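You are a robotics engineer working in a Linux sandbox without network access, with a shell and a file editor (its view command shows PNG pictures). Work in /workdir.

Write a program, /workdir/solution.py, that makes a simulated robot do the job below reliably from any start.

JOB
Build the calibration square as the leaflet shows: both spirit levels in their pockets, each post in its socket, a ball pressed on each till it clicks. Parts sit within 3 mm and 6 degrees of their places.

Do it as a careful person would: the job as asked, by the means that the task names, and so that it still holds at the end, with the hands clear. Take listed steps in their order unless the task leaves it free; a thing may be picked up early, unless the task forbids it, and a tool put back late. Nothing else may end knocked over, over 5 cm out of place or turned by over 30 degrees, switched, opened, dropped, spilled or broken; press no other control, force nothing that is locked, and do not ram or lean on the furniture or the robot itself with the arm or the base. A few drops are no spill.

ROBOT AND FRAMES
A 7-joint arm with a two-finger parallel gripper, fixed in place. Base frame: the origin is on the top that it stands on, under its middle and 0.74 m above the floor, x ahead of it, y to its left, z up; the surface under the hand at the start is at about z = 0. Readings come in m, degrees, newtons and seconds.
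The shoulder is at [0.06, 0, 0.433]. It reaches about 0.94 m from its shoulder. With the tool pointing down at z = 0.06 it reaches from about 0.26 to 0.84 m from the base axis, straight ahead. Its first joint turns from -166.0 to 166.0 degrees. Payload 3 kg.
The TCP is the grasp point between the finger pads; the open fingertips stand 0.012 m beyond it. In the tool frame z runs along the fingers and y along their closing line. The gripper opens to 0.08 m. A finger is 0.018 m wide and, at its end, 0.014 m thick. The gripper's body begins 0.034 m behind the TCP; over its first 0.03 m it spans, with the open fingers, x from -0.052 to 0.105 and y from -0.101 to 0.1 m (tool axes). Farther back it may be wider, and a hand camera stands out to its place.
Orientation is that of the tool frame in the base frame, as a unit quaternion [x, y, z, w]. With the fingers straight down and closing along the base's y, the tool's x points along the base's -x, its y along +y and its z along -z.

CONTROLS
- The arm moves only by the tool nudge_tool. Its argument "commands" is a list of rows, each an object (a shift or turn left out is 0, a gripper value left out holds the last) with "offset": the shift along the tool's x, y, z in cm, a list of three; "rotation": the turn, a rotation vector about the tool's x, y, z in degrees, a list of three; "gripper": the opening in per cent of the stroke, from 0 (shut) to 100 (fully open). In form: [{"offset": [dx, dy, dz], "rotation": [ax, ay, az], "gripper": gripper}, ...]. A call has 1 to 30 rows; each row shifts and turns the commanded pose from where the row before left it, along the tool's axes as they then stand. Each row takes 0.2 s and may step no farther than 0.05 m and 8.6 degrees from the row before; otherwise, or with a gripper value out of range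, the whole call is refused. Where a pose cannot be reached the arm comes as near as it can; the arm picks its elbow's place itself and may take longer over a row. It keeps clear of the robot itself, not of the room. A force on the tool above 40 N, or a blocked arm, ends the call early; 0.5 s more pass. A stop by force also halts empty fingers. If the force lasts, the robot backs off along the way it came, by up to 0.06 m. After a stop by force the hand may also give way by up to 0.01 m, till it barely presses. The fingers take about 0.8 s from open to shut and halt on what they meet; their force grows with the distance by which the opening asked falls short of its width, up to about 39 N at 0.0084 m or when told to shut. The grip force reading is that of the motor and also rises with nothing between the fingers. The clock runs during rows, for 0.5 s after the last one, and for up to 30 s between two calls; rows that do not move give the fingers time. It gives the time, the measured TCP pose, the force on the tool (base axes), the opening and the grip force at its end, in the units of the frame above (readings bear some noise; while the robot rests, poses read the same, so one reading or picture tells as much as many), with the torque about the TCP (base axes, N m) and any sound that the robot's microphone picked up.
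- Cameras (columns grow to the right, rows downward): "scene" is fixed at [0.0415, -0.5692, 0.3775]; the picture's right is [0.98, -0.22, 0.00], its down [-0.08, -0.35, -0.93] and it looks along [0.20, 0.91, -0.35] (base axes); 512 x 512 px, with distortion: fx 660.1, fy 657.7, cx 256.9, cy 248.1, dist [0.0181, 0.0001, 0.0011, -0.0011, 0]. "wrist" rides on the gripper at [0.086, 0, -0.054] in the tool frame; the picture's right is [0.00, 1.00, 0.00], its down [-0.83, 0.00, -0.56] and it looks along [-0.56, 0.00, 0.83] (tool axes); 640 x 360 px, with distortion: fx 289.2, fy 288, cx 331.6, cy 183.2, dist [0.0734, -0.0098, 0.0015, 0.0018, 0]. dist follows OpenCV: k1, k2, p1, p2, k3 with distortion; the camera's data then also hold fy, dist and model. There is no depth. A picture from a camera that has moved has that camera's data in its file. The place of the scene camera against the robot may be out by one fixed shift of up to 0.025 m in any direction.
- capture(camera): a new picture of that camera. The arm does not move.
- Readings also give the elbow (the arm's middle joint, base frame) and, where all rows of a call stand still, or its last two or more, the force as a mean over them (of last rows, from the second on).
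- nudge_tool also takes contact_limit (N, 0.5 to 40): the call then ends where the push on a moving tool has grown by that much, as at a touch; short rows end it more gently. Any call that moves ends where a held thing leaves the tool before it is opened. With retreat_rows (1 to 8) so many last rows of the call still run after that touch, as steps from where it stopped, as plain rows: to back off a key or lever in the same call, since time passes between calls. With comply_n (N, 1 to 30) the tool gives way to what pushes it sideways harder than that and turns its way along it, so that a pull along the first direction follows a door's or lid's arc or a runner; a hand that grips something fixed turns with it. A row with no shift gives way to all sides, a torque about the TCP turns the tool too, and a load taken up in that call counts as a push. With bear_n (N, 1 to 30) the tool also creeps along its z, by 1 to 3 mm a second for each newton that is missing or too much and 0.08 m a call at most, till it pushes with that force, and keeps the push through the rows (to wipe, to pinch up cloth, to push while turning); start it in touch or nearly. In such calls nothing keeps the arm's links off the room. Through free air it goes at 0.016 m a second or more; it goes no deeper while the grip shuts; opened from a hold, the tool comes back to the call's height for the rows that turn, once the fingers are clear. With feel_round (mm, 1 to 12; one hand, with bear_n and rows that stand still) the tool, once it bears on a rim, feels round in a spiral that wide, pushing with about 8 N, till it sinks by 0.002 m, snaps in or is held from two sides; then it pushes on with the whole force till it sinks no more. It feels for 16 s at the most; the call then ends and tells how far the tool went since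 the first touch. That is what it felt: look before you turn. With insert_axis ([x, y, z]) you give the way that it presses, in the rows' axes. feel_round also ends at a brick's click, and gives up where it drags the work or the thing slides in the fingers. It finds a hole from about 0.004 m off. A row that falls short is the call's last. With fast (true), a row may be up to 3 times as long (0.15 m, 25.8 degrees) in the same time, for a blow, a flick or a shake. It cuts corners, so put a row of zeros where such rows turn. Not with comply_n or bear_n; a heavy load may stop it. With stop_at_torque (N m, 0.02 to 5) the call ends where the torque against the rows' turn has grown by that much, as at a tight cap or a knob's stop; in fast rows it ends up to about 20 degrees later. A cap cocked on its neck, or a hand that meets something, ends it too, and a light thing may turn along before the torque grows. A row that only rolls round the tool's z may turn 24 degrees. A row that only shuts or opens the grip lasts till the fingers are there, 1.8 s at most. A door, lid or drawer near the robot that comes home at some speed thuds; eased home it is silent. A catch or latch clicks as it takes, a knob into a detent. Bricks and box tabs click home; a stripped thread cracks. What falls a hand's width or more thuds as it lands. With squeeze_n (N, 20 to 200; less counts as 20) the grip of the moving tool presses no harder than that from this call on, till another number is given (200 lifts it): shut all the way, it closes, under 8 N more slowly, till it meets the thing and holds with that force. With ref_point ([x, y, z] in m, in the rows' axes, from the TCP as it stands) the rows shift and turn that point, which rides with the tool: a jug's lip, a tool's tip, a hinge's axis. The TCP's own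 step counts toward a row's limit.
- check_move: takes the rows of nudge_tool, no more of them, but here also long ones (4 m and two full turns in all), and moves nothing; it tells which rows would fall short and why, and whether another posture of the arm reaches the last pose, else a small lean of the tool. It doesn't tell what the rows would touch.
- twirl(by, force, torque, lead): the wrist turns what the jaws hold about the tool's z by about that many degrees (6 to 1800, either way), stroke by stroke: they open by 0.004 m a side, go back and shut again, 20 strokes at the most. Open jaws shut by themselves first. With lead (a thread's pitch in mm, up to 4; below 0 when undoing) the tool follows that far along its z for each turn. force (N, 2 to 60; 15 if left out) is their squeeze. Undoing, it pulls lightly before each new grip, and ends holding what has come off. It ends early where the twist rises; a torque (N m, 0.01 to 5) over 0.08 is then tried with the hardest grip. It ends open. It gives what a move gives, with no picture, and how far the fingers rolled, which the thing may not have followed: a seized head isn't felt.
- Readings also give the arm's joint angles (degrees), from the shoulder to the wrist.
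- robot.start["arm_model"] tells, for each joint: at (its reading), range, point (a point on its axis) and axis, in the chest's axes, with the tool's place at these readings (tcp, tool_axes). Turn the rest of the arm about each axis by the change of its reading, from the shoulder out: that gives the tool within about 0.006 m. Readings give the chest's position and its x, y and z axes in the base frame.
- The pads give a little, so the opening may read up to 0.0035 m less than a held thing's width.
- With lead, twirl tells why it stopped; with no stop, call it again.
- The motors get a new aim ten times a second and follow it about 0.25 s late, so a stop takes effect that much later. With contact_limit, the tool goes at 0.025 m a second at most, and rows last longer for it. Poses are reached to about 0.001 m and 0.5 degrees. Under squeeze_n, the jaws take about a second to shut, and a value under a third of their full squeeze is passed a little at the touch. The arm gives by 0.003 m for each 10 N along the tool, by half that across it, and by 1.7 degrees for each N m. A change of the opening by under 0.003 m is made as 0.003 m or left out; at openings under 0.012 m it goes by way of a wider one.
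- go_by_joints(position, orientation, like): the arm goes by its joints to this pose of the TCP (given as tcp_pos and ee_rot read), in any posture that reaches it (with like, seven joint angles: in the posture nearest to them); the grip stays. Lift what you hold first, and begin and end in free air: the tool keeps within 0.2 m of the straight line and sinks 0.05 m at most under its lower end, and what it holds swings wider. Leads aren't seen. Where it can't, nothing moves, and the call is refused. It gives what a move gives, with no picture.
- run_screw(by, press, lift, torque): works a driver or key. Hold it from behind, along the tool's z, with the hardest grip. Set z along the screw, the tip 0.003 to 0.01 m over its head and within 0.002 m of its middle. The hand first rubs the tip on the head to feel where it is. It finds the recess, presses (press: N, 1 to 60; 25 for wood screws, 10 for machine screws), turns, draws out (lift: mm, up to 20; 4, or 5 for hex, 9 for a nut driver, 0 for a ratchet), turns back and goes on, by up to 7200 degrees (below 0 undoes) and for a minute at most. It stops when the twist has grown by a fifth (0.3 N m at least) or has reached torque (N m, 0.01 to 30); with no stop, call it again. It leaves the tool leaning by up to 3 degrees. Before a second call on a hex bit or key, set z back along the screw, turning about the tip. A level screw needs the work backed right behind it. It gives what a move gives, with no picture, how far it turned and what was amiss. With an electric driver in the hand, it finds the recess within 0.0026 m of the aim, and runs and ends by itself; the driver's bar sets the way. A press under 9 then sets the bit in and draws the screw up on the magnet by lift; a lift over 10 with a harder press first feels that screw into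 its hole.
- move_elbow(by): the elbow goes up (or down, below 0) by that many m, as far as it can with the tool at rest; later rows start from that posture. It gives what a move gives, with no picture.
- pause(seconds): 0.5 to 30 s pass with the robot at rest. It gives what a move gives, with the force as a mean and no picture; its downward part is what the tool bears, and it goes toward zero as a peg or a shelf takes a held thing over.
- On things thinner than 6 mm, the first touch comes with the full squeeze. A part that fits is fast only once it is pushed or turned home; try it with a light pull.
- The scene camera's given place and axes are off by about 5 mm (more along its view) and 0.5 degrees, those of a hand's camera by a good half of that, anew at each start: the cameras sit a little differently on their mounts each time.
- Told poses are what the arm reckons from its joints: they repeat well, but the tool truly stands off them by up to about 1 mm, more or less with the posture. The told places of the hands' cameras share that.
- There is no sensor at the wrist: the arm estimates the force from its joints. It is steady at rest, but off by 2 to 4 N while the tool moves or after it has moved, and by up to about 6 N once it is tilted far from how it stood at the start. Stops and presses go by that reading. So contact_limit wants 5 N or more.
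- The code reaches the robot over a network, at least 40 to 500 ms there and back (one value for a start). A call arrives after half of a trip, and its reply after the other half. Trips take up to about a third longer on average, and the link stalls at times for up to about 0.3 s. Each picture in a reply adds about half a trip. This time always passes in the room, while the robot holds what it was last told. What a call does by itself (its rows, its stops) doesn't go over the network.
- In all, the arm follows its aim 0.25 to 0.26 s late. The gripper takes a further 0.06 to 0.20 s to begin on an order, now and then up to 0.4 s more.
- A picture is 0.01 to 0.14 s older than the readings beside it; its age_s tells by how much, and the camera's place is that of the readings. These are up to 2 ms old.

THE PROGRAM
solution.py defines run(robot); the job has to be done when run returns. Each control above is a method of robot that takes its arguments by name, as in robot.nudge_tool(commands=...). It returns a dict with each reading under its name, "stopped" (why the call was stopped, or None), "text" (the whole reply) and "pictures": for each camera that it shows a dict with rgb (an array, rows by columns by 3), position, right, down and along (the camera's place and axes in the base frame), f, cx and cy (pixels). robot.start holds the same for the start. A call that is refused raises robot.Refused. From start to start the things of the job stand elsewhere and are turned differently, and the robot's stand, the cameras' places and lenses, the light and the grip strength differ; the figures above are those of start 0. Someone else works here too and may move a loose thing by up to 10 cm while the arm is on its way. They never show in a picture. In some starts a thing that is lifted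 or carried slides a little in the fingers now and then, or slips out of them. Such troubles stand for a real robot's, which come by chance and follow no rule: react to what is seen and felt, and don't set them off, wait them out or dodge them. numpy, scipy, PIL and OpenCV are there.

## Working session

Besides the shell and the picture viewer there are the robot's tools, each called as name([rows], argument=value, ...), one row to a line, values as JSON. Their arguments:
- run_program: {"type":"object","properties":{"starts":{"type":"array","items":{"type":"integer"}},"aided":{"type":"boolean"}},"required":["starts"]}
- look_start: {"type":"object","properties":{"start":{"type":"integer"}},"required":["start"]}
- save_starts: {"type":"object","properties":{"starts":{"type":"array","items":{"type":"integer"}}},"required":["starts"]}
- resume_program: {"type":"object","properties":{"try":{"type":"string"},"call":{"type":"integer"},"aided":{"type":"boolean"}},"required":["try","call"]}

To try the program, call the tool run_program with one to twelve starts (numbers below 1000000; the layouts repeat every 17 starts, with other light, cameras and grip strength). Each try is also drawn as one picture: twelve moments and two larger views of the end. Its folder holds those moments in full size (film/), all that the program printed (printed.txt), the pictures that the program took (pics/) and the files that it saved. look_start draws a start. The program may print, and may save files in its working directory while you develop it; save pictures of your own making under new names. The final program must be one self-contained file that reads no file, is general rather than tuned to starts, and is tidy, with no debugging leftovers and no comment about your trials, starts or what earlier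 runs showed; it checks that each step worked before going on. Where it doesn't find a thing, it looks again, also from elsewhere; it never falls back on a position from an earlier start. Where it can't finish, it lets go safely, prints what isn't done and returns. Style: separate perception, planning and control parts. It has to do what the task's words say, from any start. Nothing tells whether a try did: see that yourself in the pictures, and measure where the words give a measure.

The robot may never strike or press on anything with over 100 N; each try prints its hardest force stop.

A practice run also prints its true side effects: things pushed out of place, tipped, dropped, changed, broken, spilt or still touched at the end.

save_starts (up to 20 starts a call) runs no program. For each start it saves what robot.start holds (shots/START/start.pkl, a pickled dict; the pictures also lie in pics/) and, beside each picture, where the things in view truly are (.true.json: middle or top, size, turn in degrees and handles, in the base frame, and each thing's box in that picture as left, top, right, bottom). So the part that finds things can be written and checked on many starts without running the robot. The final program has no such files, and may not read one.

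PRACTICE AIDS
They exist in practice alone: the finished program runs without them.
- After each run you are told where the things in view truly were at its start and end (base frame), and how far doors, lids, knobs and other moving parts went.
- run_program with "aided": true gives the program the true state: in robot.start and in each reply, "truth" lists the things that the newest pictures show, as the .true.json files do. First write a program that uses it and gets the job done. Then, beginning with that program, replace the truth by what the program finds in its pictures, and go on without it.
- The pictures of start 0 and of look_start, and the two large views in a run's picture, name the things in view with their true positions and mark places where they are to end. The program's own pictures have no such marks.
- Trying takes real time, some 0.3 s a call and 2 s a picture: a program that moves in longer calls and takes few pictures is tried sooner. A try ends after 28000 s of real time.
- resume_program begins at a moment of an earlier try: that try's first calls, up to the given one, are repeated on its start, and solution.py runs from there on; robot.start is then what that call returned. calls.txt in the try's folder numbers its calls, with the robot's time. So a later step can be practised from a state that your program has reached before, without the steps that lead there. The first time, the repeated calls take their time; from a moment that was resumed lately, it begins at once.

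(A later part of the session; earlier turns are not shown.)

```bash
cd /workdir; ls -la . dev dev/src runs; cat dev/src/10_geometry.py
```

```text
.:
total 64
drwxr-xr-x  7 agent agent  4096 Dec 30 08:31 .
drwxr-xr-x 22 root  root   4096 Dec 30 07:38 ..
drwxr-xr-x  3 agent agent  4096 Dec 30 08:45 dev
drwxr-xr-x  2 agent agent  4096 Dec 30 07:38 pics
drwxr-xr-x 11 agent agent  4096 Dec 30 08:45 runs
drwxr-xr-x 19 agent agent  4096 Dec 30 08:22 shots
-rw-r--r--  1 agent agent 32078 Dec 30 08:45 solution.py
drwxr-xr-x  3 agent agent  4096 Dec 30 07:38 start0

dev:
total 12940
drwxr-xr-x 3 agent agent    4096 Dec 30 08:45 .
drwxr-xr-x 7 agent agent    4096 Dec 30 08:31 ..
-rw-r--r-- 1 agent agent  633020 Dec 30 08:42 a.png
-rw-r--r-- 1 agent agent 1257925 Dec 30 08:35 b.png
-rw-r--r-- 1 agent agent    2087 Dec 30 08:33 ba0.py
-rw-r--r-- 1 agent agent     377 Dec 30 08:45 build.py
-rw-r--r-- 1 agent agent    1683 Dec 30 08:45 cam.py
-rw-r--r-- 1 agent agent    1160 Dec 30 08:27 fk0.py
-rw-r--r-- 1 agent agent     655 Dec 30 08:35 hand0.py
-rw-r--r-- 1 agent agent    3340 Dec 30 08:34 kin0.py
-rw-r--r-- 1 agent agent     753 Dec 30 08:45 logwrap.py
-rw-r--r-- 1 agent agent    2137 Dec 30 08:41 meas.py
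-rw-r--r-- 1 agent agent    2236 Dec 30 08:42 meas2.py
-rw-r--r-- 1 agent agent    1122 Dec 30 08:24 mont.py
-rw-r--r-- 1 agent agent 2304147 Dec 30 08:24 ms0.png
-rw-r--r-- 1 agent agent 2158531 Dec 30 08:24 ms1.png
-rw-r--r-- 1 agent agent 1876673 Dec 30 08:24 ms2.png
-rw-r--r-- 1 agent agent 1653701 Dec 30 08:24 mw0.png
-rw-r--r-- 1 agent agent 1736887 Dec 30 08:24 mw1.png
-rw-r--r-- 1 agent agent 1545837 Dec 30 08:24 mw2.png
drwxr-xr-x 2 agent agent    4096 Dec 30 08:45 src
-rw-r--r-- 1 agent agent     751 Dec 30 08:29 tile.py
-rw-r--r-- 1 agent agent    1068 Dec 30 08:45 x_survey.py
-rw-r--r-- 1 agent agent    2370 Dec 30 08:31 xlib.py

dev/src:
total 44
drwxr-xr-x 2 agent agent 4096 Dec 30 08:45 .
drwxr-xr-x 3 agent agent 4096 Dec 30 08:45 ..
-rw-r--r-- 1 agent agent 9607 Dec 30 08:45 10_geometry.py
-rw-r--r-- 1 agent agent 9120 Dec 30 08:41 20_views.py
-rw-r--r-- 1 agent agent 7454 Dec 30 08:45 40_planning.py
-rw-r--r-- 1 agent agent 4074 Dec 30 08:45 50_control.py

runs:
total 44
drwxr-xr-x 11 agent agent 4096 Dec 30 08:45 .
drwxr-xr-x  7 agent agent 4096 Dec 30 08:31 ..
drwxr-xr-x  3 agent agent 4096 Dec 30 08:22 002_start1
drwxr-xr-x  4 agent agent 4096 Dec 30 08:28 003_start7
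drwxr-xr-x  4 agent agent 4096 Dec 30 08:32 004_start0
drwxr-xr-x  4 agent agent 4096 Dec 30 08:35 005_start0
drwxr-xr-x  4 agent agent 4096 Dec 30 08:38 006_start12
drwxr-xr-x  4 agent agent 4096 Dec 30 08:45 007_start1
drwxr-xr-x  4 agent agent 4096 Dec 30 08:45 007_start5
drwxr-xr-x  4 agent agent 4096 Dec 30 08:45 007_start8
drwxr-xr-x  4 agent agent 4096 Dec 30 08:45 007_start9
"""Builds the calibration square: two spirit levels, four posts, four marker balls.

The file has five parts: geometry (the robot and the parts as they are made), perception,
planning, control, and the job that ties them together. Lengths are in metres, poses are
4 x 4 matrices in the base frame, and angles are in radians unless a name says otherwise.
"""
from collections import namedtuple
from dataclasses import dataclass, field
from itertools import combinations, product

import cv2
import numpy as np
from scipy.spatial.transform import Rotation

# =============================================================================================
# Geometry
# =============================================================================================

EX, EY, UP = np.eye(3)


def unit(v):
    return v / np.maximum(np.linalg.norm(v, axis=-1, keepdims=True), 1e-12)


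def pose(position=(0, 0, 0), turn=(0, 0, 0)):
    """The pose with this origin and rotation vector."""
    T = np.eye(4)
    T[:3, :3] = Rotation.from_rotvec(np.asarray(turn, float)).as_matrix()
    T[:3, 3] = position
    return T


def flat_pose(x, y, z, yaw):
    return pose((x, y, z), yaw * UP)


def shifted(T, shift):
    """The pose(s) T moved along the base's axes."""
    T = T.copy()
    T[..., :3, 3] += shift
    return T


def displaced(T, change):
    """T shifted by change[:3] and turned about its own origin by change[3:], in outer axes."""
    moved = pose(T[:3, 3] + change[:3], change[3:6])
    moved[:3, :3] = moved[:3, :3] @ T[:3, :3]
    return moved


def apply(T, points):
    return np.asarray(points) @ T[:3, :3].T + T[:3, 3]


def inverse(T):
    return np.linalg.inv(T)


def yaw_of(T):
    return np.arctan2(T[1, 0], T[0, 0])


def lean_of(T):
    """The angle between the z axis of T and the vertical."""
    return np.arccos(np.clip(T[..., 2, 2], -1, 1))


def turn_between(A, B):
    """The rotation vector from pose A to pose B, in the axes of A."""
    return Rotation.from_matrix(A[:3, :3].T @ B[:3, :3]).as_rotvec()


def gap_between(A, B):
    return float(np.linalg.norm(A[:3, 3] - B[:3, 3]))


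def pose_along(position, axis):
    """A pose whose z axis is `axis` and whose y axis is level."""
    axis = unit(np.asarray(axis, float))
    return pose(position, np.arctan2(axis[1], axis[0]) * UP) @ pose(turn=np.arccos(np.clip(axis[2], -1, 1)) * EY)


def tool_pose(position, yaw, tilt=0.0):
    """Fingers down, the camera on the side `yaw`; a positive tilt raises the camera over the TCP."""
    return pose(position, yaw * UP) @ pose(turn=np.pi * EX) @ pose(turn=tilt * EY)


class Boxes:
    """A set of oriented boxes: poses (..., n, 4, 4) and half sizes (n, 3)."""

    def __init__(self, poses=(), halves=()):
        self.poses = np.asarray(poses, float) if len(poses) else np.zeros((0, 4, 4))
        self.halves = np.asarray(halves, float).reshape(-1, 3)

    @classmethod
    def spanning(cls, *spans):
        """Boxes from their ((x0, x1), (y0, y1), (z0, z1)) extents."""
        spans = np.sort(np.asarray(spans, float), axis=2)
        return cls([pose(span.mean(1)) for span in spans], np.diff(spans, axis=2) / 2)

    def __add__(self, other):
        return Boxes(np.concatenate([self.poses, other.poses], axis=-3), np.vstack([self.halves, other.halves]))

    def at(self, T):
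        """These boxes, carried by the pose or the stack of poses T."""
        return Boxes(T[..., None, :, :] @ self.poses, self.halves)

    def grown(self, margin):
        return Boxes(self.poses, self.halves + margin)

    def corners(self):
        signs = np.array(list(product((-1, 1), repeat=3)))
        return np.array([apply(T, signs * half) for T, half in zip(self.poses, self.halves)])

    def distance(self, points):
        """From each point to the nearest box."""
        nearest = np.full(len(points), np.inf)
        for T, half in zip(self.poses, self.halves):
            outside = np.abs((points - T[:3, 3]) @ T[:3, :3]) - half
            nearest = np.minimum(nearest, np.linalg.norm(np.maximum(outside, 0), axis=1))
        return nearest

    def hide(self, eye, points):
        """Whether a box stands between the eye and each point."""
        hidden = np.zeros(len(points), bool)
        for T, half in zip(self.poses, self.halves):
            start = (eye - T[:3, 3]) @ T[:3, :3]
            way = (points - eye) @ T[:3, :3] + 1e-12
            low, high = (-half - start) / way, (half - start) / way
            enter, leave = np.minimum(low, high).max(1), np.maximum(low, high).min(1)
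            hidden |= (enter < leave) & (enter < 1) & (leave > 0)
        return hidden


# ----- The robot -----

SHOULDER = np.array([0.06, 0.0, 0.433])
JOINT_RANGE = np.radians([[-164, 164], [-99, 99], [-164, 164], [6, 174], [-164, 164], [-33, 179], [-209, 119]])
JOINT_SIGN = np.array([1, 1, 1, -1, 1, -1, 1])
JOINT_ZERO = np.radians([0, 0, 0, 0, 0, 180, 45])
LINKS = [(0, 0, 0), (0, 0, -90), (0, 0.316, 90), (0.0825, 0, 90), (-0.0825, 0.384, -90), (0, 0, 90), (0.088, 0, 90)]
WRIST_TO_TCP = 0.207
STROKE = 0.08
FINGERTIP = 0.012
CAMERA_IN_TOOL = pose((0.086, 0, -0.054), np.radians(-34.2) * EY) @ pose(turn=np.pi / 2 * UP)

STAND = Boxes.spanning(((-0.2, 0.151), (-0.122, 0.217), (0.068, 0.101)),
                       ((-0.08, 0.08), (-0.08, 0.08), (0, 0.07)),
                       ((-0.02, 0.135), (-0.15, 0.085), (0.1, 0.25)),
                       ((-0.01, 0.13), (-0.07, 0.07), (0.25, 0.5)),
                       ((-0.2, -0.11), (0.12, 0.21), (0.1, 1.2)))
FOREARM = {3: Boxes.spanning(((-0.138, 0.055), (-0.055, 0.124), (-0.055, 0.111))),
           4: Boxes.spanning(((-0.055, 0.055), (-0.055, 0.13), (-0.265, 0.052))),
           5: Boxes.spanning(((-0.048, 0.132), (-0.051, 0.082), (-0.044, 0.056)))}
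PALM = Boxes.spanning(((-0.0205, 0.0205), (-0.102, 0.102), (-0.046, -0.034)),
                      ((-0.025, 0.025), (-0.103, 0.103), (-0.066, -0.046)),
                      ((-0.031, 0.031), (-0.103, 0.103), (-0.11, -0.066)),
                      ((-0.052, -0.02), (-0.016, 0.016), (-0.082, -0.038)),
                      ((-0.044, 0.044), (-0.095, 0.095), (-0.15, -0.1)),
                      ((-0.046, 0.046), (-0.046, 0.046), (-0.26, -0.15))) \
    + Boxes([pose((0.088, 0, -0.064), np.radians(-34.2) * EY), pose((0.055, 0, -0.08), np.radians(-22) * EY)],
            [(0.015, 0.016, 0.012), (0.028, 0.006, 0.005)])


def finger_boxes(opening):
    spans = []
    for side in (-1, 1):
        pad = side * opening / 2
        spans += [((-0.009, 0.009), (pad, pad + side * 0.0145), (-0.011, FINGERTIP)),
                  ((-0.01, 0.01), (pad + side * 0.005, pad + side * 0.02), (-0.021, -0.011)),
                  ((-0.0105, 0.0105), (pad + side * 0.01, pad + side * 0.0265), (-0.036, -0.021))]
    return Boxes.spanning(*spans)


def link_frames(joints):
    """The poses of the seven links and of the tool, (..., 8, 4, 4), at these joint readings."""
    theta = np.asarray(joints) * JOINT_SIGN + JOINT_ZERO
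    T, frames = pose(SHOULDER), []
    for k, (a, d, alpha) in enumerate(LINKS):
        spin = np.tile(np.eye(4), theta.shape[:-1] + (1, 1))
        spin[..., 0, 0] = spin[..., 1, 1] = np.cos(theta[..., k])
        spin[..., 1, 0] = np.sin(theta[..., k])
        spin[..., 0, 1] = -spin[..., 1, 0]
        spin[..., 2, 3] = d
        T = T @ (pose((a, 0, 0), np.radians(alpha) * EX) @ spin)
        frames.append(T)
    return np.stack(frames + [T @ pose((0, 0, WRIST_TO_TCP), np.radians(135) * UP)], axis=-3)


# ----- The things on the table -----

def circle(radius, z, centre=(0, 0)):
    angles = np.arange(32) * np.pi / 16
    return np.column_stack([centre[0] + radius * np.cos(angles), centre[1] + radius * np.sin(angles), np.full(32, z)])


def rod(radius, low, high):
    return np.vstack([circle(radius, low), circle(radius, high)])


def directions(count):
    """Unit vectors spread evenly over all directions."""
    k = np.arange(count) + 0.5
    z, angle = 1 - 2 * k / count, k * np.pi * (3 - 5 ** 0.5)
    return np.column_stack([np.sqrt(1 - z * z) * np.cos(angle), np.sqrt(1 - z * z) * np.sin(angle), z])


def rounded_box(half, radius):
    return (np.array(list(product((-1, 1), repeat=3)))[:, None] * (np.array(half) - radius) + radius * directions(60)).reshape(-1, 3)


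# The frame's origin is on the table under the corner socket; x runs along the long arm.
BAR_TOP, RIM_TOP, SOCKET_TOP = 0.018, 0.025, 0.032
SOCKETS = {"red": (0, 0), "yellow": (0.095, 0), "blue": (0, 0.135), "green": (0.22, 0)}
POCKETS = (flat_pose(0.158, 0, 0, 0), flat_pose(0, 0.068, 0, np.pi / 2))
FRAME_BARS = Boxes.spanning(((-0.018, 0.238), (-0.018, 0.018), (0, BAR_TOP)), ((-0.018, 0.018), (-0.018, 0.153), (0, BAR_TOP)))
FRAME_SOCKETS = Boxes([pose((x, y, 0.025)) for x, y in SOCKETS.values()], [(0.011, 0.011, 0.007)] * 4)

# A post's origin is on its lower shoulder, a level's and a ball's in the middle; z is up when they are seated.
POST_LENGTH = {"red": 0.03, "yellow": 0.07, "blue": 0.09, "green": 0.05}
POST_RADIUS, SPIGOT, PIN = 0.006, 0.013, 0.007
LEVEL_HALF = np.array([0.02, 0.0075, 0.0075])
BALL_RADIUS, BALL_HEIGHT, COLLAR_RADIUS = 0.0095, 0.0105, 0.0055

# The boards' origins are on the table under their middles; each has four holes or pins in a row.
BOARD_STATIONS = (-0.075, -0.025, 0.025, 0.075)
POST_BOARD_TOP, BALL_BOARD_TOP = 0.02, 0.012
POST_BOARD = Boxes.spanning(((-0.105, 0.105), (-0.025, 0.025), (0, POST_BOARD_TOP)))
BALL_BOARD = Boxes.spanning(((-0.105, 0.105), (-0.02, 0.02), (0, BALL_BOARD_TOP)))
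BALL_BOARD_PINS = Boxes([pose((x, 0, 0.0145)) for x in BOARD_STATIONS], [(0.0022, 0.0022, 0.0025)] * 4)
```

```bash
cd /workdir; cat dev/src/20_views.py; cat dev/src/40_planning.py; cat dev/src/50_control.py
```

```text
# =============================================================================================
# Perception
# =============================================================================================

Outline = namedtuple("Outline", "points shade")


class View:
    """One picture of the wrist camera. `mount` is the camera's error on its mount, which all views share."""

    def __init__(self, picture, mount, opening):
        self.rgb = picture["rgb"].astype(np.float32)
        self.told = np.eye(4)
        self.told[:3, :3] = np.column_stack([picture[axis] for axis in ("right", "down", "along")])
        self.told[:3, 3] = picture["position"]
        self.focal = np.array([picture["f"], picture.get("fy", picture["f"])])
        self.centre = np.array([picture["cx"], picture["cy"]])
        self.dist = np.asarray(picture.get("dist", np.zeros(5)), float)
        self.size = np.array(self.rgb.shape[1::-1])
        self.mount = mount
        self.tool = self.told @ inverse(CAMERA_IN_TOOL)
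        self.fingers = finger_boxes(opening).at(self.tool)
        self.shades = {}

    @property
    def camera(self):
        return self.told @ pose(self.mount[:3], self.mount[3:])

    @property
    def eye(self):
        return self.camera[:3, 3]

    def project(self, points, camera=None):
        """The pixels of points; far outside the picture for those that the lens does not take in."""
        camera = self.camera if camera is None else camera
        local = (points - camera[:3, 3]) @ camera[:3, :3]
        depth = np.maximum(local[..., 2], 1e-3)
        x, y = np.clip(local[..., 0] / depth, -1.6, 1.6), np.clip(local[..., 1] / depth, -1.6, 1.6)
        k1, k2, p1, p2, k3 = self.dist
        r2 = x * x + y * y
        radial = 1 + r2 * (k1 + r2 * (k2 + r2 * k3))
        bent = np.stack([x * radial + 2 * p1 * x * y + p2 * (r2 + 2 * x * x),
                         y * radial + p1 * (r2 + 2 * y * y) + 2 * p2 * x * y], axis=-1)
        return np.where(local[..., 2:] > 1e-3, bent * self.focal + self.centre, -1e3)

    def rays(self, pixels):
        matrix = np.array([[self.focal[0], 0, self.centre[0]], [0, self.focal[1], self.centre[1]], [0, 0, 1]])
        flat = cv2.undistortPoints(np.asarray(pixels, float).reshape(-1, 1, 2), matrix, self.dist).reshape(-1, 2)
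        return unit(np.column_stack([flat, np.ones(len(flat))]) @ self.camera[:3, :3].T)

    def on_plane(self, pixels, z):
        rays, eye = self.rays(pixels), self.eye
        return eye + rays * ((z - eye[2]) / np.minimum(rays[:, 2], -1e-3))[:, None]

    def in_picture(self, pixels, border=3):
        return ((pixels > border) & (pixels < self.size - 1 - border)).all(-1)

    def sees(self, points, blockers=Boxes(), border=3):
        seen = self.in_picture(self.project(points), border)
        seen[seen] = ~(blockers + self.fingers.grown(0.0008)).hide(self.eye, points[seen])
        return seen

    def shade(self, name):
        """A grey picture in which things of the named kind are brighter than what surrounds them."""
        if name not in self.shades:
            self.shades[name] = SHADES[name](*np.moveaxis(self.rgb, 2, 0)).astype(np.float32)
        return self.shades[name]


SHADES = {
    "light": lambda r, g, b: (r + g + b) / 3,
    "dark": lambda r, g, b: -(r + g + b) / 3,
    "red": lambda r, g, b: r - 1.3 * g + 0.3 * b,
    "green": lambda r, g, b: g - (r + b) / 2,
    "blue": lambda r, g, b: b - (r + g) / 2,
    "yellow": lambda r, g, b: np.maximum((r + g) / 2 - 1.5 * b, 0),
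    "lime": lambda r, g, b: g - b,
    "wood": lambda r, g, b: r - b,
}


def sample(image, pixels):
    """The image's values at these pixels, of any shape (..., 2)."""
    flat = pixels.reshape(-1, 2).astype(np.float32)
    padded = np.vstack([flat, np.zeros((-len(flat) % 1024 or 1024 * (not len(flat)), 2), np.float32)])
    values = cv2.remap(image, padded.reshape(-1, 1024, 2), None, cv2.INTER_LINEAR, borderMode=cv2.BORDER_REPLICATE)
    return values.reshape((-1,) + image.shape[2:])[:len(flat)].reshape(pixels.shape[:-1] + image.shape[2:])


def contour(view, points, T, spacing=2.0):
    """Points on the silhouette of a convex body at T, in the body's axes, and their outward normals in the picture."""
    local = apply(inverse(view.camera) @ T, points)
    if local[:, 2].min() < 0.01:
        return np.zeros((0, 3)), np.zeros((0, 2))
    flat = local[:, :2] / local[:, 2:] * view.focal
    ring = cv2.convexHull(flat.astype(np.float32), returnPoints=False)[:, 0]
    ring = np.append(ring, ring[0])
    run = np.append(0, np.cumsum(np.linalg.norm(np.diff(flat[ring], axis=0), axis=1)))
    count = int(np.clip(run[-1] / spacing, 12, 160))
    stops = (np.arange(count) + 0.5) * run[-1] / count
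    here, before, after = (np.column_stack([np.interp(stops + step, run, points[ring, k], period=run[-1]) for k in range(3)])
                           for step in (0, -0.7, 0.7))
    along = unit(view.project(apply(T, after)) - view.project(apply(T, before)))
    return here, np.column_stack([along[:, 1], -along[:, 0]])


def edge_offsets(view, shade, pixels, normals, reach):
    """How far along its normal each pixel lies from the best edge within `reach`, and that edge's contrast."""
    steps = np.arange(-reach - 1, reach + 1.01, 0.5)
    across = pixels[:, None] + steps[:, None] * normals[:, None]
    aside = normals[:, None, ::-1] * (0.7, -0.7)
    image = view.rgb if shade == "any" else view.shade(shade)
    profile = (sample(image, across - aside) + sample(image, across) + sample(image, across + aside)) / 3
    fall = profile[:, :-3] - profile[:, 3:]
    fall = np.sqrt((fall ** 2).mean(2)) if shade == "any" else fall
    middles = steps[:-3] + 0.75
    peaks = (fall[:, 1:-1] >= fall[:, :-2]) & (fall[:, 1:-1] > fall[:, 2:])
    merit = np.where(peaks, fall[:, 1:-1], 0) / (1 + (middles[1:-1] / reach) ** 2)
    rows, best = np.arange(len(pixels)), merit.argmax(1) + 1
    left, top, right = fall[rows, best - 1], fall[rows, best], fall[rows, best + 1]
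    fraction = np.clip(0.5 * (left - right) / np.minimum(left - 2 * top + right, -1e-6), -0.5, 0.5)
    return middles[best] + 0.5 * fraction, np.where(peaks[rows, best - 1], top, 0)


Fit = namedtuple("Fit", "pose support seen")


def fit_outlines(views, outlines, start, spread, blockers=Boxes(), reaches=(6, 4, 2.5, 2, 2), calibrate=False, axes=np.eye(3)):
    """Moves a body from the pose `start` till its outlines lie on the edges in the views.

    `spread` tells how far it may well be from there: shifts along and turns about `axes`. With
    `calibrate` the camera's mount is fitted too. The support is the share of the visible outline
    that has an edge under it; `seen` is the share of the outline that is visible.
    """
    mount = views[0].mount
    scale = np.concatenate([spread, MOUNT_SPREAD if calibrate else np.zeros(6), [0.4]])
    state = np.concatenate([np.zeros(6), mount, [0.0]])
    free = np.flatnonzero(scale)

    def body(s):
        return displaced(start, np.concatenate([axes @ s[:3], axes @ s[3:6]]))

    def misses(s):
        T, error = body(s), pose(s[6:9], s[9:12])
        return np.concatenate([((view.project(apply(T, points), view.told @ error) - found) * normals).sum(1) + s[12]
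                               for view, points, found, normals in edges])

    support = seen = 0.0
    for reach in reaches:
        T, edges, contrasts, total = body(state), [], [], 0
        for view in views:
            rows = []
            for outline in outlines:
                points, normals = contour(view, outline.points, T)
                total += len(points)
                visible = view.sees(apply(T, points), blockers)
                if visible.any():
                    points, normals = points[visible], normals[visible]
                    pixels = view.project(apply(T, points))
                    offsets, contrast = edge_offsets(view, outline.shade, pixels, normals, reach)
                    rows.append((points, pixels + offsets[:, None] * normals, normals))
                    contrasts.append(contrast)
            if rows:
                edges.append((view, *map(np.vstack, zip(*rows))))
        if sum(map(len, contrasts)) < 10:
            return Fit(start, 0.0, 0.0)
        contrast = np.concatenate(contrasts)
        trust = np.clip((contrast - EDGE_CONTRAST / 2) / (2 * EDGE_CONTRAST), 0, 1)
        for _ in range(3):
            miss = misses(state)
            slopes = np.column_stack([(misses(state + 1e-3 * scale[k] * np.eye(13)[k]) - miss) / 1e-3 for k in free])
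            weight = trust / (1 + (miss / (reach / 4)) ** 2) / EDGE_NOISE ** 2
            normal = slopes.T @ (slopes * weight[:, None]) + np.eye(len(free))
            state[free] -= scale[free] * np.linalg.solve(normal, slopes.T @ (weight * miss) + state[free] / scale[free])
            mount[:] = state[6:12]
        support = float(np.mean((np.abs(misses(state)) < 1.0) & (contrast > EDGE_CONTRAST)))
        seen = len(contrast) / total
    return Fit(body(state), support, seen)


MOUNT_SPREAD = np.array([0.004] * 3 + [0.007] * 3)
EDGE_CONTRAST = 3.0
EDGE_NOISE = 1.0


# =============================================================================================
# Planning
# =============================================================================================

ROOMY = 0.03
JOINT_MARGIN = np.radians([4, 4, 4, 1.5, 4, 3, 8])
STRAIGHT_ELBOW = np.radians(27)


def elbow_up_posture(tools):
    """The joints that bring the tool near each pose with the arm in one upright plane."""
    wrist = tools[:, :3, 3] - WRIST_TO_TCP * tools[:, :3, 2] - SHOULDER
    heading = np.arctan2(wrist[:, 1], wrist[:, 0])
    lean = np.arctan2(tools[:, 0, 2] * np.cos(heading) + tools[:, 1, 2] * np.sin(heading), -tools[:, 2, 2])
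    out = np.hypot(wrist[:, 0], wrist[:, 1]) - LINKS[6][0] * np.cos(lean)
    rise = wrist[:, 2] - LINKS[6][0] * np.sin(lean)
    crank, upper, fore = LINKS[3][0], LINKS[2][1], LINKS[4][1]
    a, b = np.hypot(upper, crank), np.hypot(fore, crank)
    span = np.clip(np.hypot(out, rise), 0.2, a + b - 0.004)
    joints = np.zeros((len(tools), 7))
    joints[:, 0] = heading
    joints[:, 1] = np.arctan2(out, rise) - np.arccos((a * a + span ** 2 - b * b) / (2 * a * span)) - np.arctan2(crank, upper)
    joints[:, 3] = np.pi - np.arccos((a * a + b * b - span ** 2) / (2 * a * b)) + STRAIGHT_ELBOW
    joints[:, 5] = np.pi - joints[:, 1] - joints[:, 3] - lean
    rest = np.swapaxes(link_frames(joints)[:, -1, :3, :3], 1, 2) @ tools[:, :3, :3]
    roll, middle = np.arctan2(rest[:, 1, 0] - rest[:, 0, 1], rest[:, 0, 0] + rest[:, 1, 1]), JOINT_RANGE[6].mean()
    joints[:, 6] = (roll - middle + np.pi) % (2 * np.pi) - np.pi + middle
    return joints


def solve_joints(tools, near=None):
    """Joints for a stack of tool poses, and which of the poses they reach."""
    joints = elbow_up_posture(tools) if near is None else np.array(np.broadcast_to(near, (len(tools), 7)))
    low, high = JOINT_RANGE[:, 0] + JOINT_MARGIN, JOINT_RANGE[:, 1] - JOINT_MARGIN
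    low[3] = STRAIGHT_ELBOW + np.radians(9)
    open_ = np.arange(len(tools))
    for _ in range(30):
        if not len(open_):
            break
        joints[open_] = np.clip(joints[open_], low, high)
        frames, goals = link_frames(joints[open_]), tools[open_]
        turn = Rotation.from_matrix(goals[:, :3, :3] @ np.swapaxes(frames[:, -1, :3, :3], 1, 2)).as_rotvec()
        error = np.hstack([goals[:, :3, 3] - frames[:, -1, :3, 3], 0.3 * turn])
        off = np.linalg.norm(error, axis=1) > 3e-4
        open_, frames, error = open_[off], frames[off], error[off]
        axes = frames[:, :7, :3, 2] * JOINT_SIGN[:, None]
        effect = np.concatenate([np.cross(axes, frames[:, -1:, :3, 3] - frames[:, :7, :3, 3]), 0.3 * axes], axis=2)
        step = (effect @ np.linalg.solve(np.swapaxes(effect, 1, 2) @ effect + 5e-5 * np.eye(6), error[..., None]))[..., 0]
        joints[open_] += step * np.minimum(1, 0.3 / (np.abs(step).max(1, keepdims=True) + 1e-9))
    reached = np.ones(len(tools), bool)
    reached[open_] = False
    return joints, reached


def posture_cost(joints):
    """Grows as the arm stretches, twists out of its plane or nears a joint's end."""
    room = np.minimum(joints - JOINT_RANGE[:, 0], JOINT_RANGE[:, 1] - joints)
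    cramped = np.maximum(0, 1 - room / np.radians([20, 15, 20, 8, 20, 15, 25])) ** 2
    stretched = np.maximum(0, 1 - (joints[..., 3] - STRAIGHT_ELBOW) / np.radians(35)) ** 2
    return 1.5 * cramped.sum(-1) + 3 * stretched + 0.6 * (joints[..., 2] ** 2 + joints[..., 4] ** 2)


def clearance(moving, fixed):
    """For each of a stack of box sets, a lower bound of its gap to the fixed boxes; ROOMY at most."""
    gaps = np.full(len(moving.poses), ROOMY)
    centres, radii = moving.poses[..., :3, 3], np.linalg.norm(moving.halves, axis=1)
    for T, half in zip(fixed.poses, fixed.halves):
        outside = np.maximum(np.abs((centres - T[:3, 3]) @ T[:3, :3]) - half, 0)
        stack, box = np.nonzero((np.linalg.norm(outside, axis=-1) - radii < gaps[:, None]) & (gaps[:, None] > 0))
        if not len(stack):
            continue
        own = np.swapaxes(moving.poses[stack, box, :3, :3], 1, 2)
        other = np.broadcast_to(T[:3, :3].T, own.shape)
        apart = centres[stack, box] - T[:3, 3]
        axes = np.concatenate([own, other, unit(np.cross(own[:, :, None], other[:, None]).reshape(-1, 9, 3))], axis=1)
        gap = (np.abs(axes @ apart[..., None]) - np.abs(axes @ np.swapaxes(own, 1, 2)) @ moving.halves[box, :, None]
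               - np.abs(axes @ T[:3, :3]) @ half[:, None])
        np.minimum.at(gaps, stack, gap.max((1, 2)))
    return gaps


def lowest(boxes):
    """The height of the lowest corner of a box set, or of each in a stack."""
    return (boxes.poses[..., 2, 3] - (np.abs(boxes.poses[..., 2, :3]) * boxes.halves).sum(-1)).min(-1)


def arm_clearance(joints, obstacles):
    frames = link_frames(joints)
    links = [boxes.at(frames[:, k]) for k, boxes in FOREARM.items()]
    arm = links[0] + links[1] + links[2]
    return np.minimum.reduce([clearance(arm, obstacles), lowest(arm), clearance(links[2], STAND) + 0.01])


def body_clearance(joints, hand, obstacles):
    """The gap that arm and hand keep to the obstacles, the table and the robot's stand in each posture."""
    hand = hand.at(link_frames(joints)[:, -1])
    return np.minimum.reduce([clearance(hand, obstacles + STAND), lowest(hand), arm_clearance(joints, obstacles)])


def joint_line(start, end):
    """Closely spaced postures from one to another."""
    count = int(np.abs(end - start) @ [0.8, 0.8, 0.5, 0.6, 0.3, 0.3, 0.12] / 0.012) + 2
    return np.linspace(start, end, count)


def raised_posture(joints, height):
    """A posture with the tool at least this high, drawn toward mid reach where it has to be."""
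    tool = link_frames(joints)[-1]
    rise = np.array([0, 0, max(0.0, height - tool[2, 3])])
    out = (tool[:3, 3] - SHOULDER) * (1, 1, 0)
    inward = 0.52 * unit(out) - out
    options, reached = solve_joints(np.array([shifted(tool, rise + share * inward) for share in (0, 0.15, 0.35, 0.6, 1)]), joints)
    return options[reached.argmax()] if reached.any() else joints


def plan_route(start, goal, hand, obstacles):
    """Postures to pass, each on a straight line in the joints from the last, or None. Low routes come first."""
    ends = body_clearance(np.array([start, goal]), hand, obstacles)
    end_points = link_frames(np.array([start, goal]))[:, -1, :3, 3]

    def is_free(route):
        postures = np.vstack([joint_line(a, b) for a, b in zip([start] + route, route)])
        travel = np.linalg.norm(link_frames(postures)[:, -1, None, :3, 3] - end_points, axis=2)
        needed = np.minimum((ends - 0.002 + 0.12 * travel).min(1), 0.024)
        return (body_clearance(postures, hand, obstacles) >= needed).all()

    if is_free([goal]):
        return [goal]
    for height in (0.12, 0.16, 0.2, 0.25, 0.3, 0.36, 0.43, 0.5):
        leave, arrive = raised_posture(start, height), raised_posture(goal, height)
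        middle = link_frames((leave + arrive) / 2)[-1]
        between = np.array([shifted(middle, (SHOULDER + radius * unit((middle[:3, 3] - SHOULDER) * (1, 1, 0)) - middle[:3, 3]) * (1, 1, 0))
                            for radius in (0.4, 0.55)])
        detours, reached = solve_joints(between, (leave + arrive) / 2)
        for route in [[arrive], [leave], [leave, arrive]] + [[leave, detour, arrive] for detour in detours[reached]]:
            if is_free(route + [goal]):
                return route + [goal]
    return None


# =============================================================================================
# Control
# =============================================================================================

class Setback(Exception):
    """A step did not work out; the job looks at how things stand and tries again."""


class Arm:
    """The robot's controls in terms of tool poses in the base frame."""

    MAX_ROWS = 30

    def __init__(self, robot):
        self.robot = robot
        self.reply = robot.start
        self.aim = self.tool
        self.mount = np.zeros(6)
        self.heard = []

    @property
    def tool(self):
        return pose(self.reply["tcp_pos"], Rotation.from_quat(self.reply["ee_rot"]).as_rotvec())

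    @property
    def joints(self):
        return np.radians(self.reply["joint angles"])

    @property
    def opening(self):
        return self.reply["grip_width"]

    @property
    def force(self):
        return np.array(self.reply.get("mean force", self.reply["ft_force"]))

    def _send(self, control, **arguments):
        """Makes one call; tells whether it ran to its end."""
        try:
            self.reply = getattr(self.robot, control)(**arguments)
        except self.robot.Refused as refusal:
            raise Setback(f"the robot refused: {refusal}") from None
        self.heard += [line for line in self.reply["text"].splitlines() if line.startswith("heard")]
        return not self.reply["stopped"] and "out of reach" not in self.reply["text"]

    def look(self):
        return View(self.robot.capture(camera="wrist")["pictures"]["wrist"], self.mount, self.opening)

    def rest(self):
        self._send("pause", seconds=0.5)

    def follow(self, route, goal):
        """Goes by the joints through the postures of a route, in short legs, and ends at the pose `goal`."""
        stops = [self.joints]
        for posture in route:
            legs = int(np.ceil(np.max(np.abs(posture - stops[-1]) / np.radians([45, 35, 60, 45, 90, 60, 200]))))
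            if np.abs(posture - stops[-1]).max() > np.radians(1):
                stops += list(np.linspace(stops[-1], posture, legs + 1)[1:])
        tools = [link_frames(posture)[-1] for posture in stops[1:-1]] + [goal]
        for posture, tool in zip(stops[1:] or stops, tools):
            arrived = self._send("go_by_joints", position=tool[:3, 3].tolist(), like=np.degrees(posture).tolist(),
                                 orientation=Rotation.from_matrix(tool[:3, :3]).as_quat().tolist())
            self.aim = tool if arrived else self.tool
            if not arrived:
                raise Setback(f"the arm stopped on its way: {self.reply['stopped']}")

    def _rows(self, goal, step):
        turn, shift = turn_between(self.aim, goal), goal[:3, 3] - self.aim[:3, 3]
        count = int(max(1, np.ceil(np.linalg.norm(shift) / step), np.ceil(np.linalg.norm(turn) / np.radians(5))))
        axes = [(self.aim @ pose(turn=turn * k / count))[:3, :3] for k in range(count)]
        return [{"offset": (100 * shift / count @ R).tolist(), "rotation": np.degrees(turn / count).tolist()} for R in axes]

    def can_slide(self, goal):
        text = self.robot.check_move(commands=self._rows(goal, max(0.01, gap_between(self.aim, goal) / 25)))["text"]
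        return "would fall short: row" not in text

    def slide(self, goal, step=0.015, opening=None, touch=None):
        """Moves the tool along a straight line, `step` per row; tells whether it got there untouched."""
        rows = self._rows(goal, step)
        if opening is not None:
            rows[0]["gripper"] = 100 * min(opening / STROKE, 1)
        limit = {} if touch is None else {"contact_limit": touch}
        for first in range(0, len(rows), self.MAX_ROWS):
            if not self._send("nudge_tool", commands=rows[first:first + self.MAX_ROWS], **limit):
                self.aim = self.tool
                return False
        self.aim = goal
        return True

    def grip(self, opening):
        self._send("nudge_tool", commands=[{"gripper": 100 * min(opening / STROKE, 1)}])
```

```bash
cd /workdir; cat dev/build.py dev/logwrap.py dev/x_survey.py dev/cam.py dev/meas.py dev/tile.py
```

```text
#!/usr/bin/env python3
# build.py [extra files...]: concatenates src/*.py (+ extras) into ../solution.py
import glob,sys,os
os.chdir(os.path.dirname(os.path.abspath(__file__)))
s=''.join(open(f).read() for f in sorted(glob.glob('src/*.py')))
for f in sys.argv[1:]: s+='\n'+open(f).read()
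open('../solution.py','w').write(s.rstrip('\n')+'\n')
print(len(s.splitlines()),'lines')
import pickle, time, traceback
class Logged:
    def __init__(s,r): s._r=r; s.start=r.start; s.Refused=r.Refused; s.log=[('start',{},r.start)]
    def __getattr__(s,n):
        f=getattr(s._r,n)
        def call(**k):
            try: r=f(**k)
            except s.Refused as e:
                s.log.append((n,k,{'refused':str(e)})); raise
            s.log.append((n,k,r)); return r
        return call
_run=run
def run(robot):
    global LOG
    L=LOG=Logged(robot); t=time.time()
    try: _run(L)
    finally:
        for n,k,r in L.log:
            for p in r.get('pictures',{}).values(): p['rgb']=cv2.imencode('.png',p['rgb'])[1]
        pickle.dump(L.log,open('log.pkl','wb')); print('real %.0f s cpu %.0f s'%(time.time()-t,time.process_time()))
def run(robot):
    arm=Arm(robot)
    things={}
    def note(r):
        for t in r.get('truth',[]): things[t['name']]=t
    arm.slide(shifted(arm.aim,(0,0,.40-arm.aim[2,3])),step=.04)
    def go(T):
        q,ok=solve_joints(T[None])
        if not ok[0]: print('unreach'); return
        arm.follow([q[0]],T); arm.look()
    p=arm.aim[:3,3].copy(); head=np.arctan2(p[1],p[0]-.06)
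    for j7 in (85,0,-90,-180):
        go(tool_pose(p,head+np.pi-np.radians(j7),np.radians(5)))
    for n,k,r in LOG.log: note(r)
    c=np.array(things['calibration frame']['centre'])
    for name in ('post board','calibration frame','ball board'):
        if name not in things: print('no',name); continue
        t=np.array(things[name]['centre'])*(1,1,0)
        out=t-SHOULDER*(1,1,0); r=np.linalg.norm(out); head=np.arctan2(out[1],out[0])
        rr=np.clip(r,.38,.62)
        for side in (-1,1):
            p=SHOULDER*(1,1,0)+unit(out)*rr+side*.07*np.cross(UP,unit(out))+(0,0,.34)
            go(tool_pose(p,head+np.pi-side*.5,np.radians(15 if r>.62 else 34 if r>.35 else 45)))
import numpy as np, cv2, pickle, json
def K(c): return np.array([[c['f'],0,c['cx']],[0,c['fy'],c['cy']],[0,0,1.]])
def RC(c): return np.c_[c['right'],c['down'],c['along']]
def ray(c,uv):
    n=cv2.undistortPoints(np.array(uv,float).reshape(-1,1,2),K(c),np.array(c['dist'],float)).reshape(-1,2)
    return np.c_[n,np.ones(len(n))]@RC(c).T
def onz(c,uv,z):
    d=ray(c,uv);p=np.array(c['position']);return p+d*((z-p[2])/d[:,2])[:,None]
def proj(c,P):
    Q=(np.array(P,float).reshape(-1,3)-c['position'])@RC(c)
    return cv2.projectPoints(Q,np.zeros(3),np.zeros(3),K(c),np.array(c['dist'],float))[0].reshape(-1,2)
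def start(i): return pickle.load(open(f'/workdir/shots/{i}/start.pkl','rb'))
from scipy.spatial.transform import Rotation as Rot
np.set_printoptions(precision=4,suppress=True,linewidth=160)
def views(run,cam='wrist'):
    L=pickle.load(open(f'/workdir/runs/{run}/log.pkl','rb')); out=[]
    for i,(n,k,r) in enumerate(L):
        if 'tcp_pos' in r: last=r
        if cam in r.get('pictures',{}):
            w=dict(r['pictures'][cam]); w['rgb']=cv2.imdecode(w['rgb'],1) if w['rgb'].ndim<3 else w['rgb']; w['last']=last; w['call']=i; w['truth']=r.get('truth'); out.append(w)
    return out
def rectify(c,O,ex,ey,xr,yr,s):
    xs=np.arange(xr[0],xr[1],s); ys=np.arange(yr[1],yr[0],-s)
    X,Y=np.meshgrid(xs,ys); P=np.array(O)+X[...,None]*ex+Y[...,None]*ey
    uv=proj(c,P.reshape(-1,3)).reshape(len(ys),len(xs),2).astype(np.float32)
    return cv2.remap(c['rgb'],uv[...,0],uv[...,1],cv2.INTER_CUBIC)
def corrected(c,m):
    c=dict(c); R=RC(c); c['position']=c['position']+R@m[:3]; R=R@Rot.from_rotvec(m[3:6]).as_matrix()
    c['right'],c['down'],c['along']=R.T; return c
exec(open('src/10_geometry.py').read()); exec(open('src/20_views.py').read())
import cam
def circ(r,z,x=0,y=0,n=32):
    a=np.arange(n)*2*np.pi/n; return np.c_[x+r*np.cos(a),y+r*np.sin(a),np.full(n,z)]
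def rect(cx,cy,hx,hy,z): return np.array([[cx+i*hx,cy+j*hy,z] for i in(-1,1) for j in (-1,1)])
SK=[(0,0),(.095,0),(.22,0),(0,.135)]
def frame_out(rh=.0045,ro=.011,zt=.032):
    return [Outline(circ(rh,zt,*s),'dark') for s in SK]+[Outline(circ(ro,zt,*s),'light') for s in SK]
def load(run):
    m=np.zeros(6); return [View(v,m,v['last']['grip_width']) for v in cam.views(run)],m
def draw(v,outs,T,s=3,img=None):
    im=cv2.resize(np.clip((v.rgb/255)**.7*290,0,255).astype(np.uint8),None,fx=s,fy=s,interpolation=cv2.INTER_CUBIC) if img is None else img
    for o in outs:
        p,n=contour(v,o.points,T)
        for u in v.project(apply(T,p)): cv2.circle(im,tuple(np.round((u+.5)*s-.5).astype(int)),1,(255,0,0),-1)
    return im
if __name__=='__main__':
  for run,c,yaw,sel in (('004_start0',(.214,.32),-150,range(10)),('006_start12',(.388,.15),-20,range(1,4))):
    V,m=load(run); V0=V; V=[V[i] for i in sel]
    T0=flat_pose(*c,0,np.radians(yaw))@pose((-.11,-.0675,0))
    for rh,ro in ((.0045,.011),(.0042,.0108),(.004,.0105)):
        m[:]=0
        f=fit_outlines(V,frame_out(rh,ro),T0,[.01,.01,.001,0,0,.05],reaches=(10,8,6,4,3,2,2),calibrate=True)
        print(rh,ro,f.support,f.seen,f.pose[:3,3],T0[:3,3],np.degrees(yaw_of(f.pose)),m[:3]*1000,np.degrees(m[3:]))
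    T=f.pose
    for name,o,c0 in (('rim long',rect(0,0,.0235,.011,0),(.1575,0)),('rim short',rect(0,0,.011,.0235,0),(0,.0675)),('in long',rect(0,0,.0205,.008,0),(.1575,0)),('in short',rect(0,0,.008,.0205,0),(0,.0675))):
        g=fit_outlines(V,[Outline(o,'light' if 'rim' in name else 'dark')],T@pose((*c0,.023)),[.003,.003,.003,0,0,0],reaches=(3,2,2))
        print(name,g.support,(inverse(T)@g.pose)[:3,3]*1000)
  im=draw(V0[12],frame_out()+[Outline(rect(.1575,0,.0235,.011,.024),'')],T,4)[500:1440,900:1700]
  im2=draw(V0[11],frame_out()+[Outline(rect(.1575,0,.0235,.011,.024),'')],T,4)[500:1440,900:1700]
  cv2.imwrite('a.png',np.hstack([im2,im])[...,::-1])
import sys, cv2, numpy as np
# tile.py out cols scale files...
out,cols,sc=sys.argv[1],int(sys.argv[2]),float(sys.argv[3])
ims=[]
for f in sys.argv[4:]:
    crop=None
    if '@' in f: f,c=f.split('@'); crop=list(map(int,c.split(',')))
    im=cv2.imread(f)
    if crop: im=im[crop[1]:crop[3],crop[0]:crop[2]]
    im=cv2.resize(im,None,fx=sc,fy=sc,interpolation=cv2.INTER_CUBIC if sc>1 else cv2.INTER_AREA)
    cv2.putText(im,f.split('/')[-1][:-4],(3,14),0,.5,(0,0,255),1); ims.append(im)
h=max(i.shape[0] for i in ims);w=max(i.shape[1] for i in ims)
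ims=[cv2.copyMakeBorder(i,0,h-i.shape[0],0,w-i.shape[1],0) for i in ims]
while len(ims)%cols: ims.append(ims[0]*0)
cv2.imwrite(out,np.vstack([np.hstack(ims[i:i+cols]) for i in range(0,len(ims),cols)]))
```

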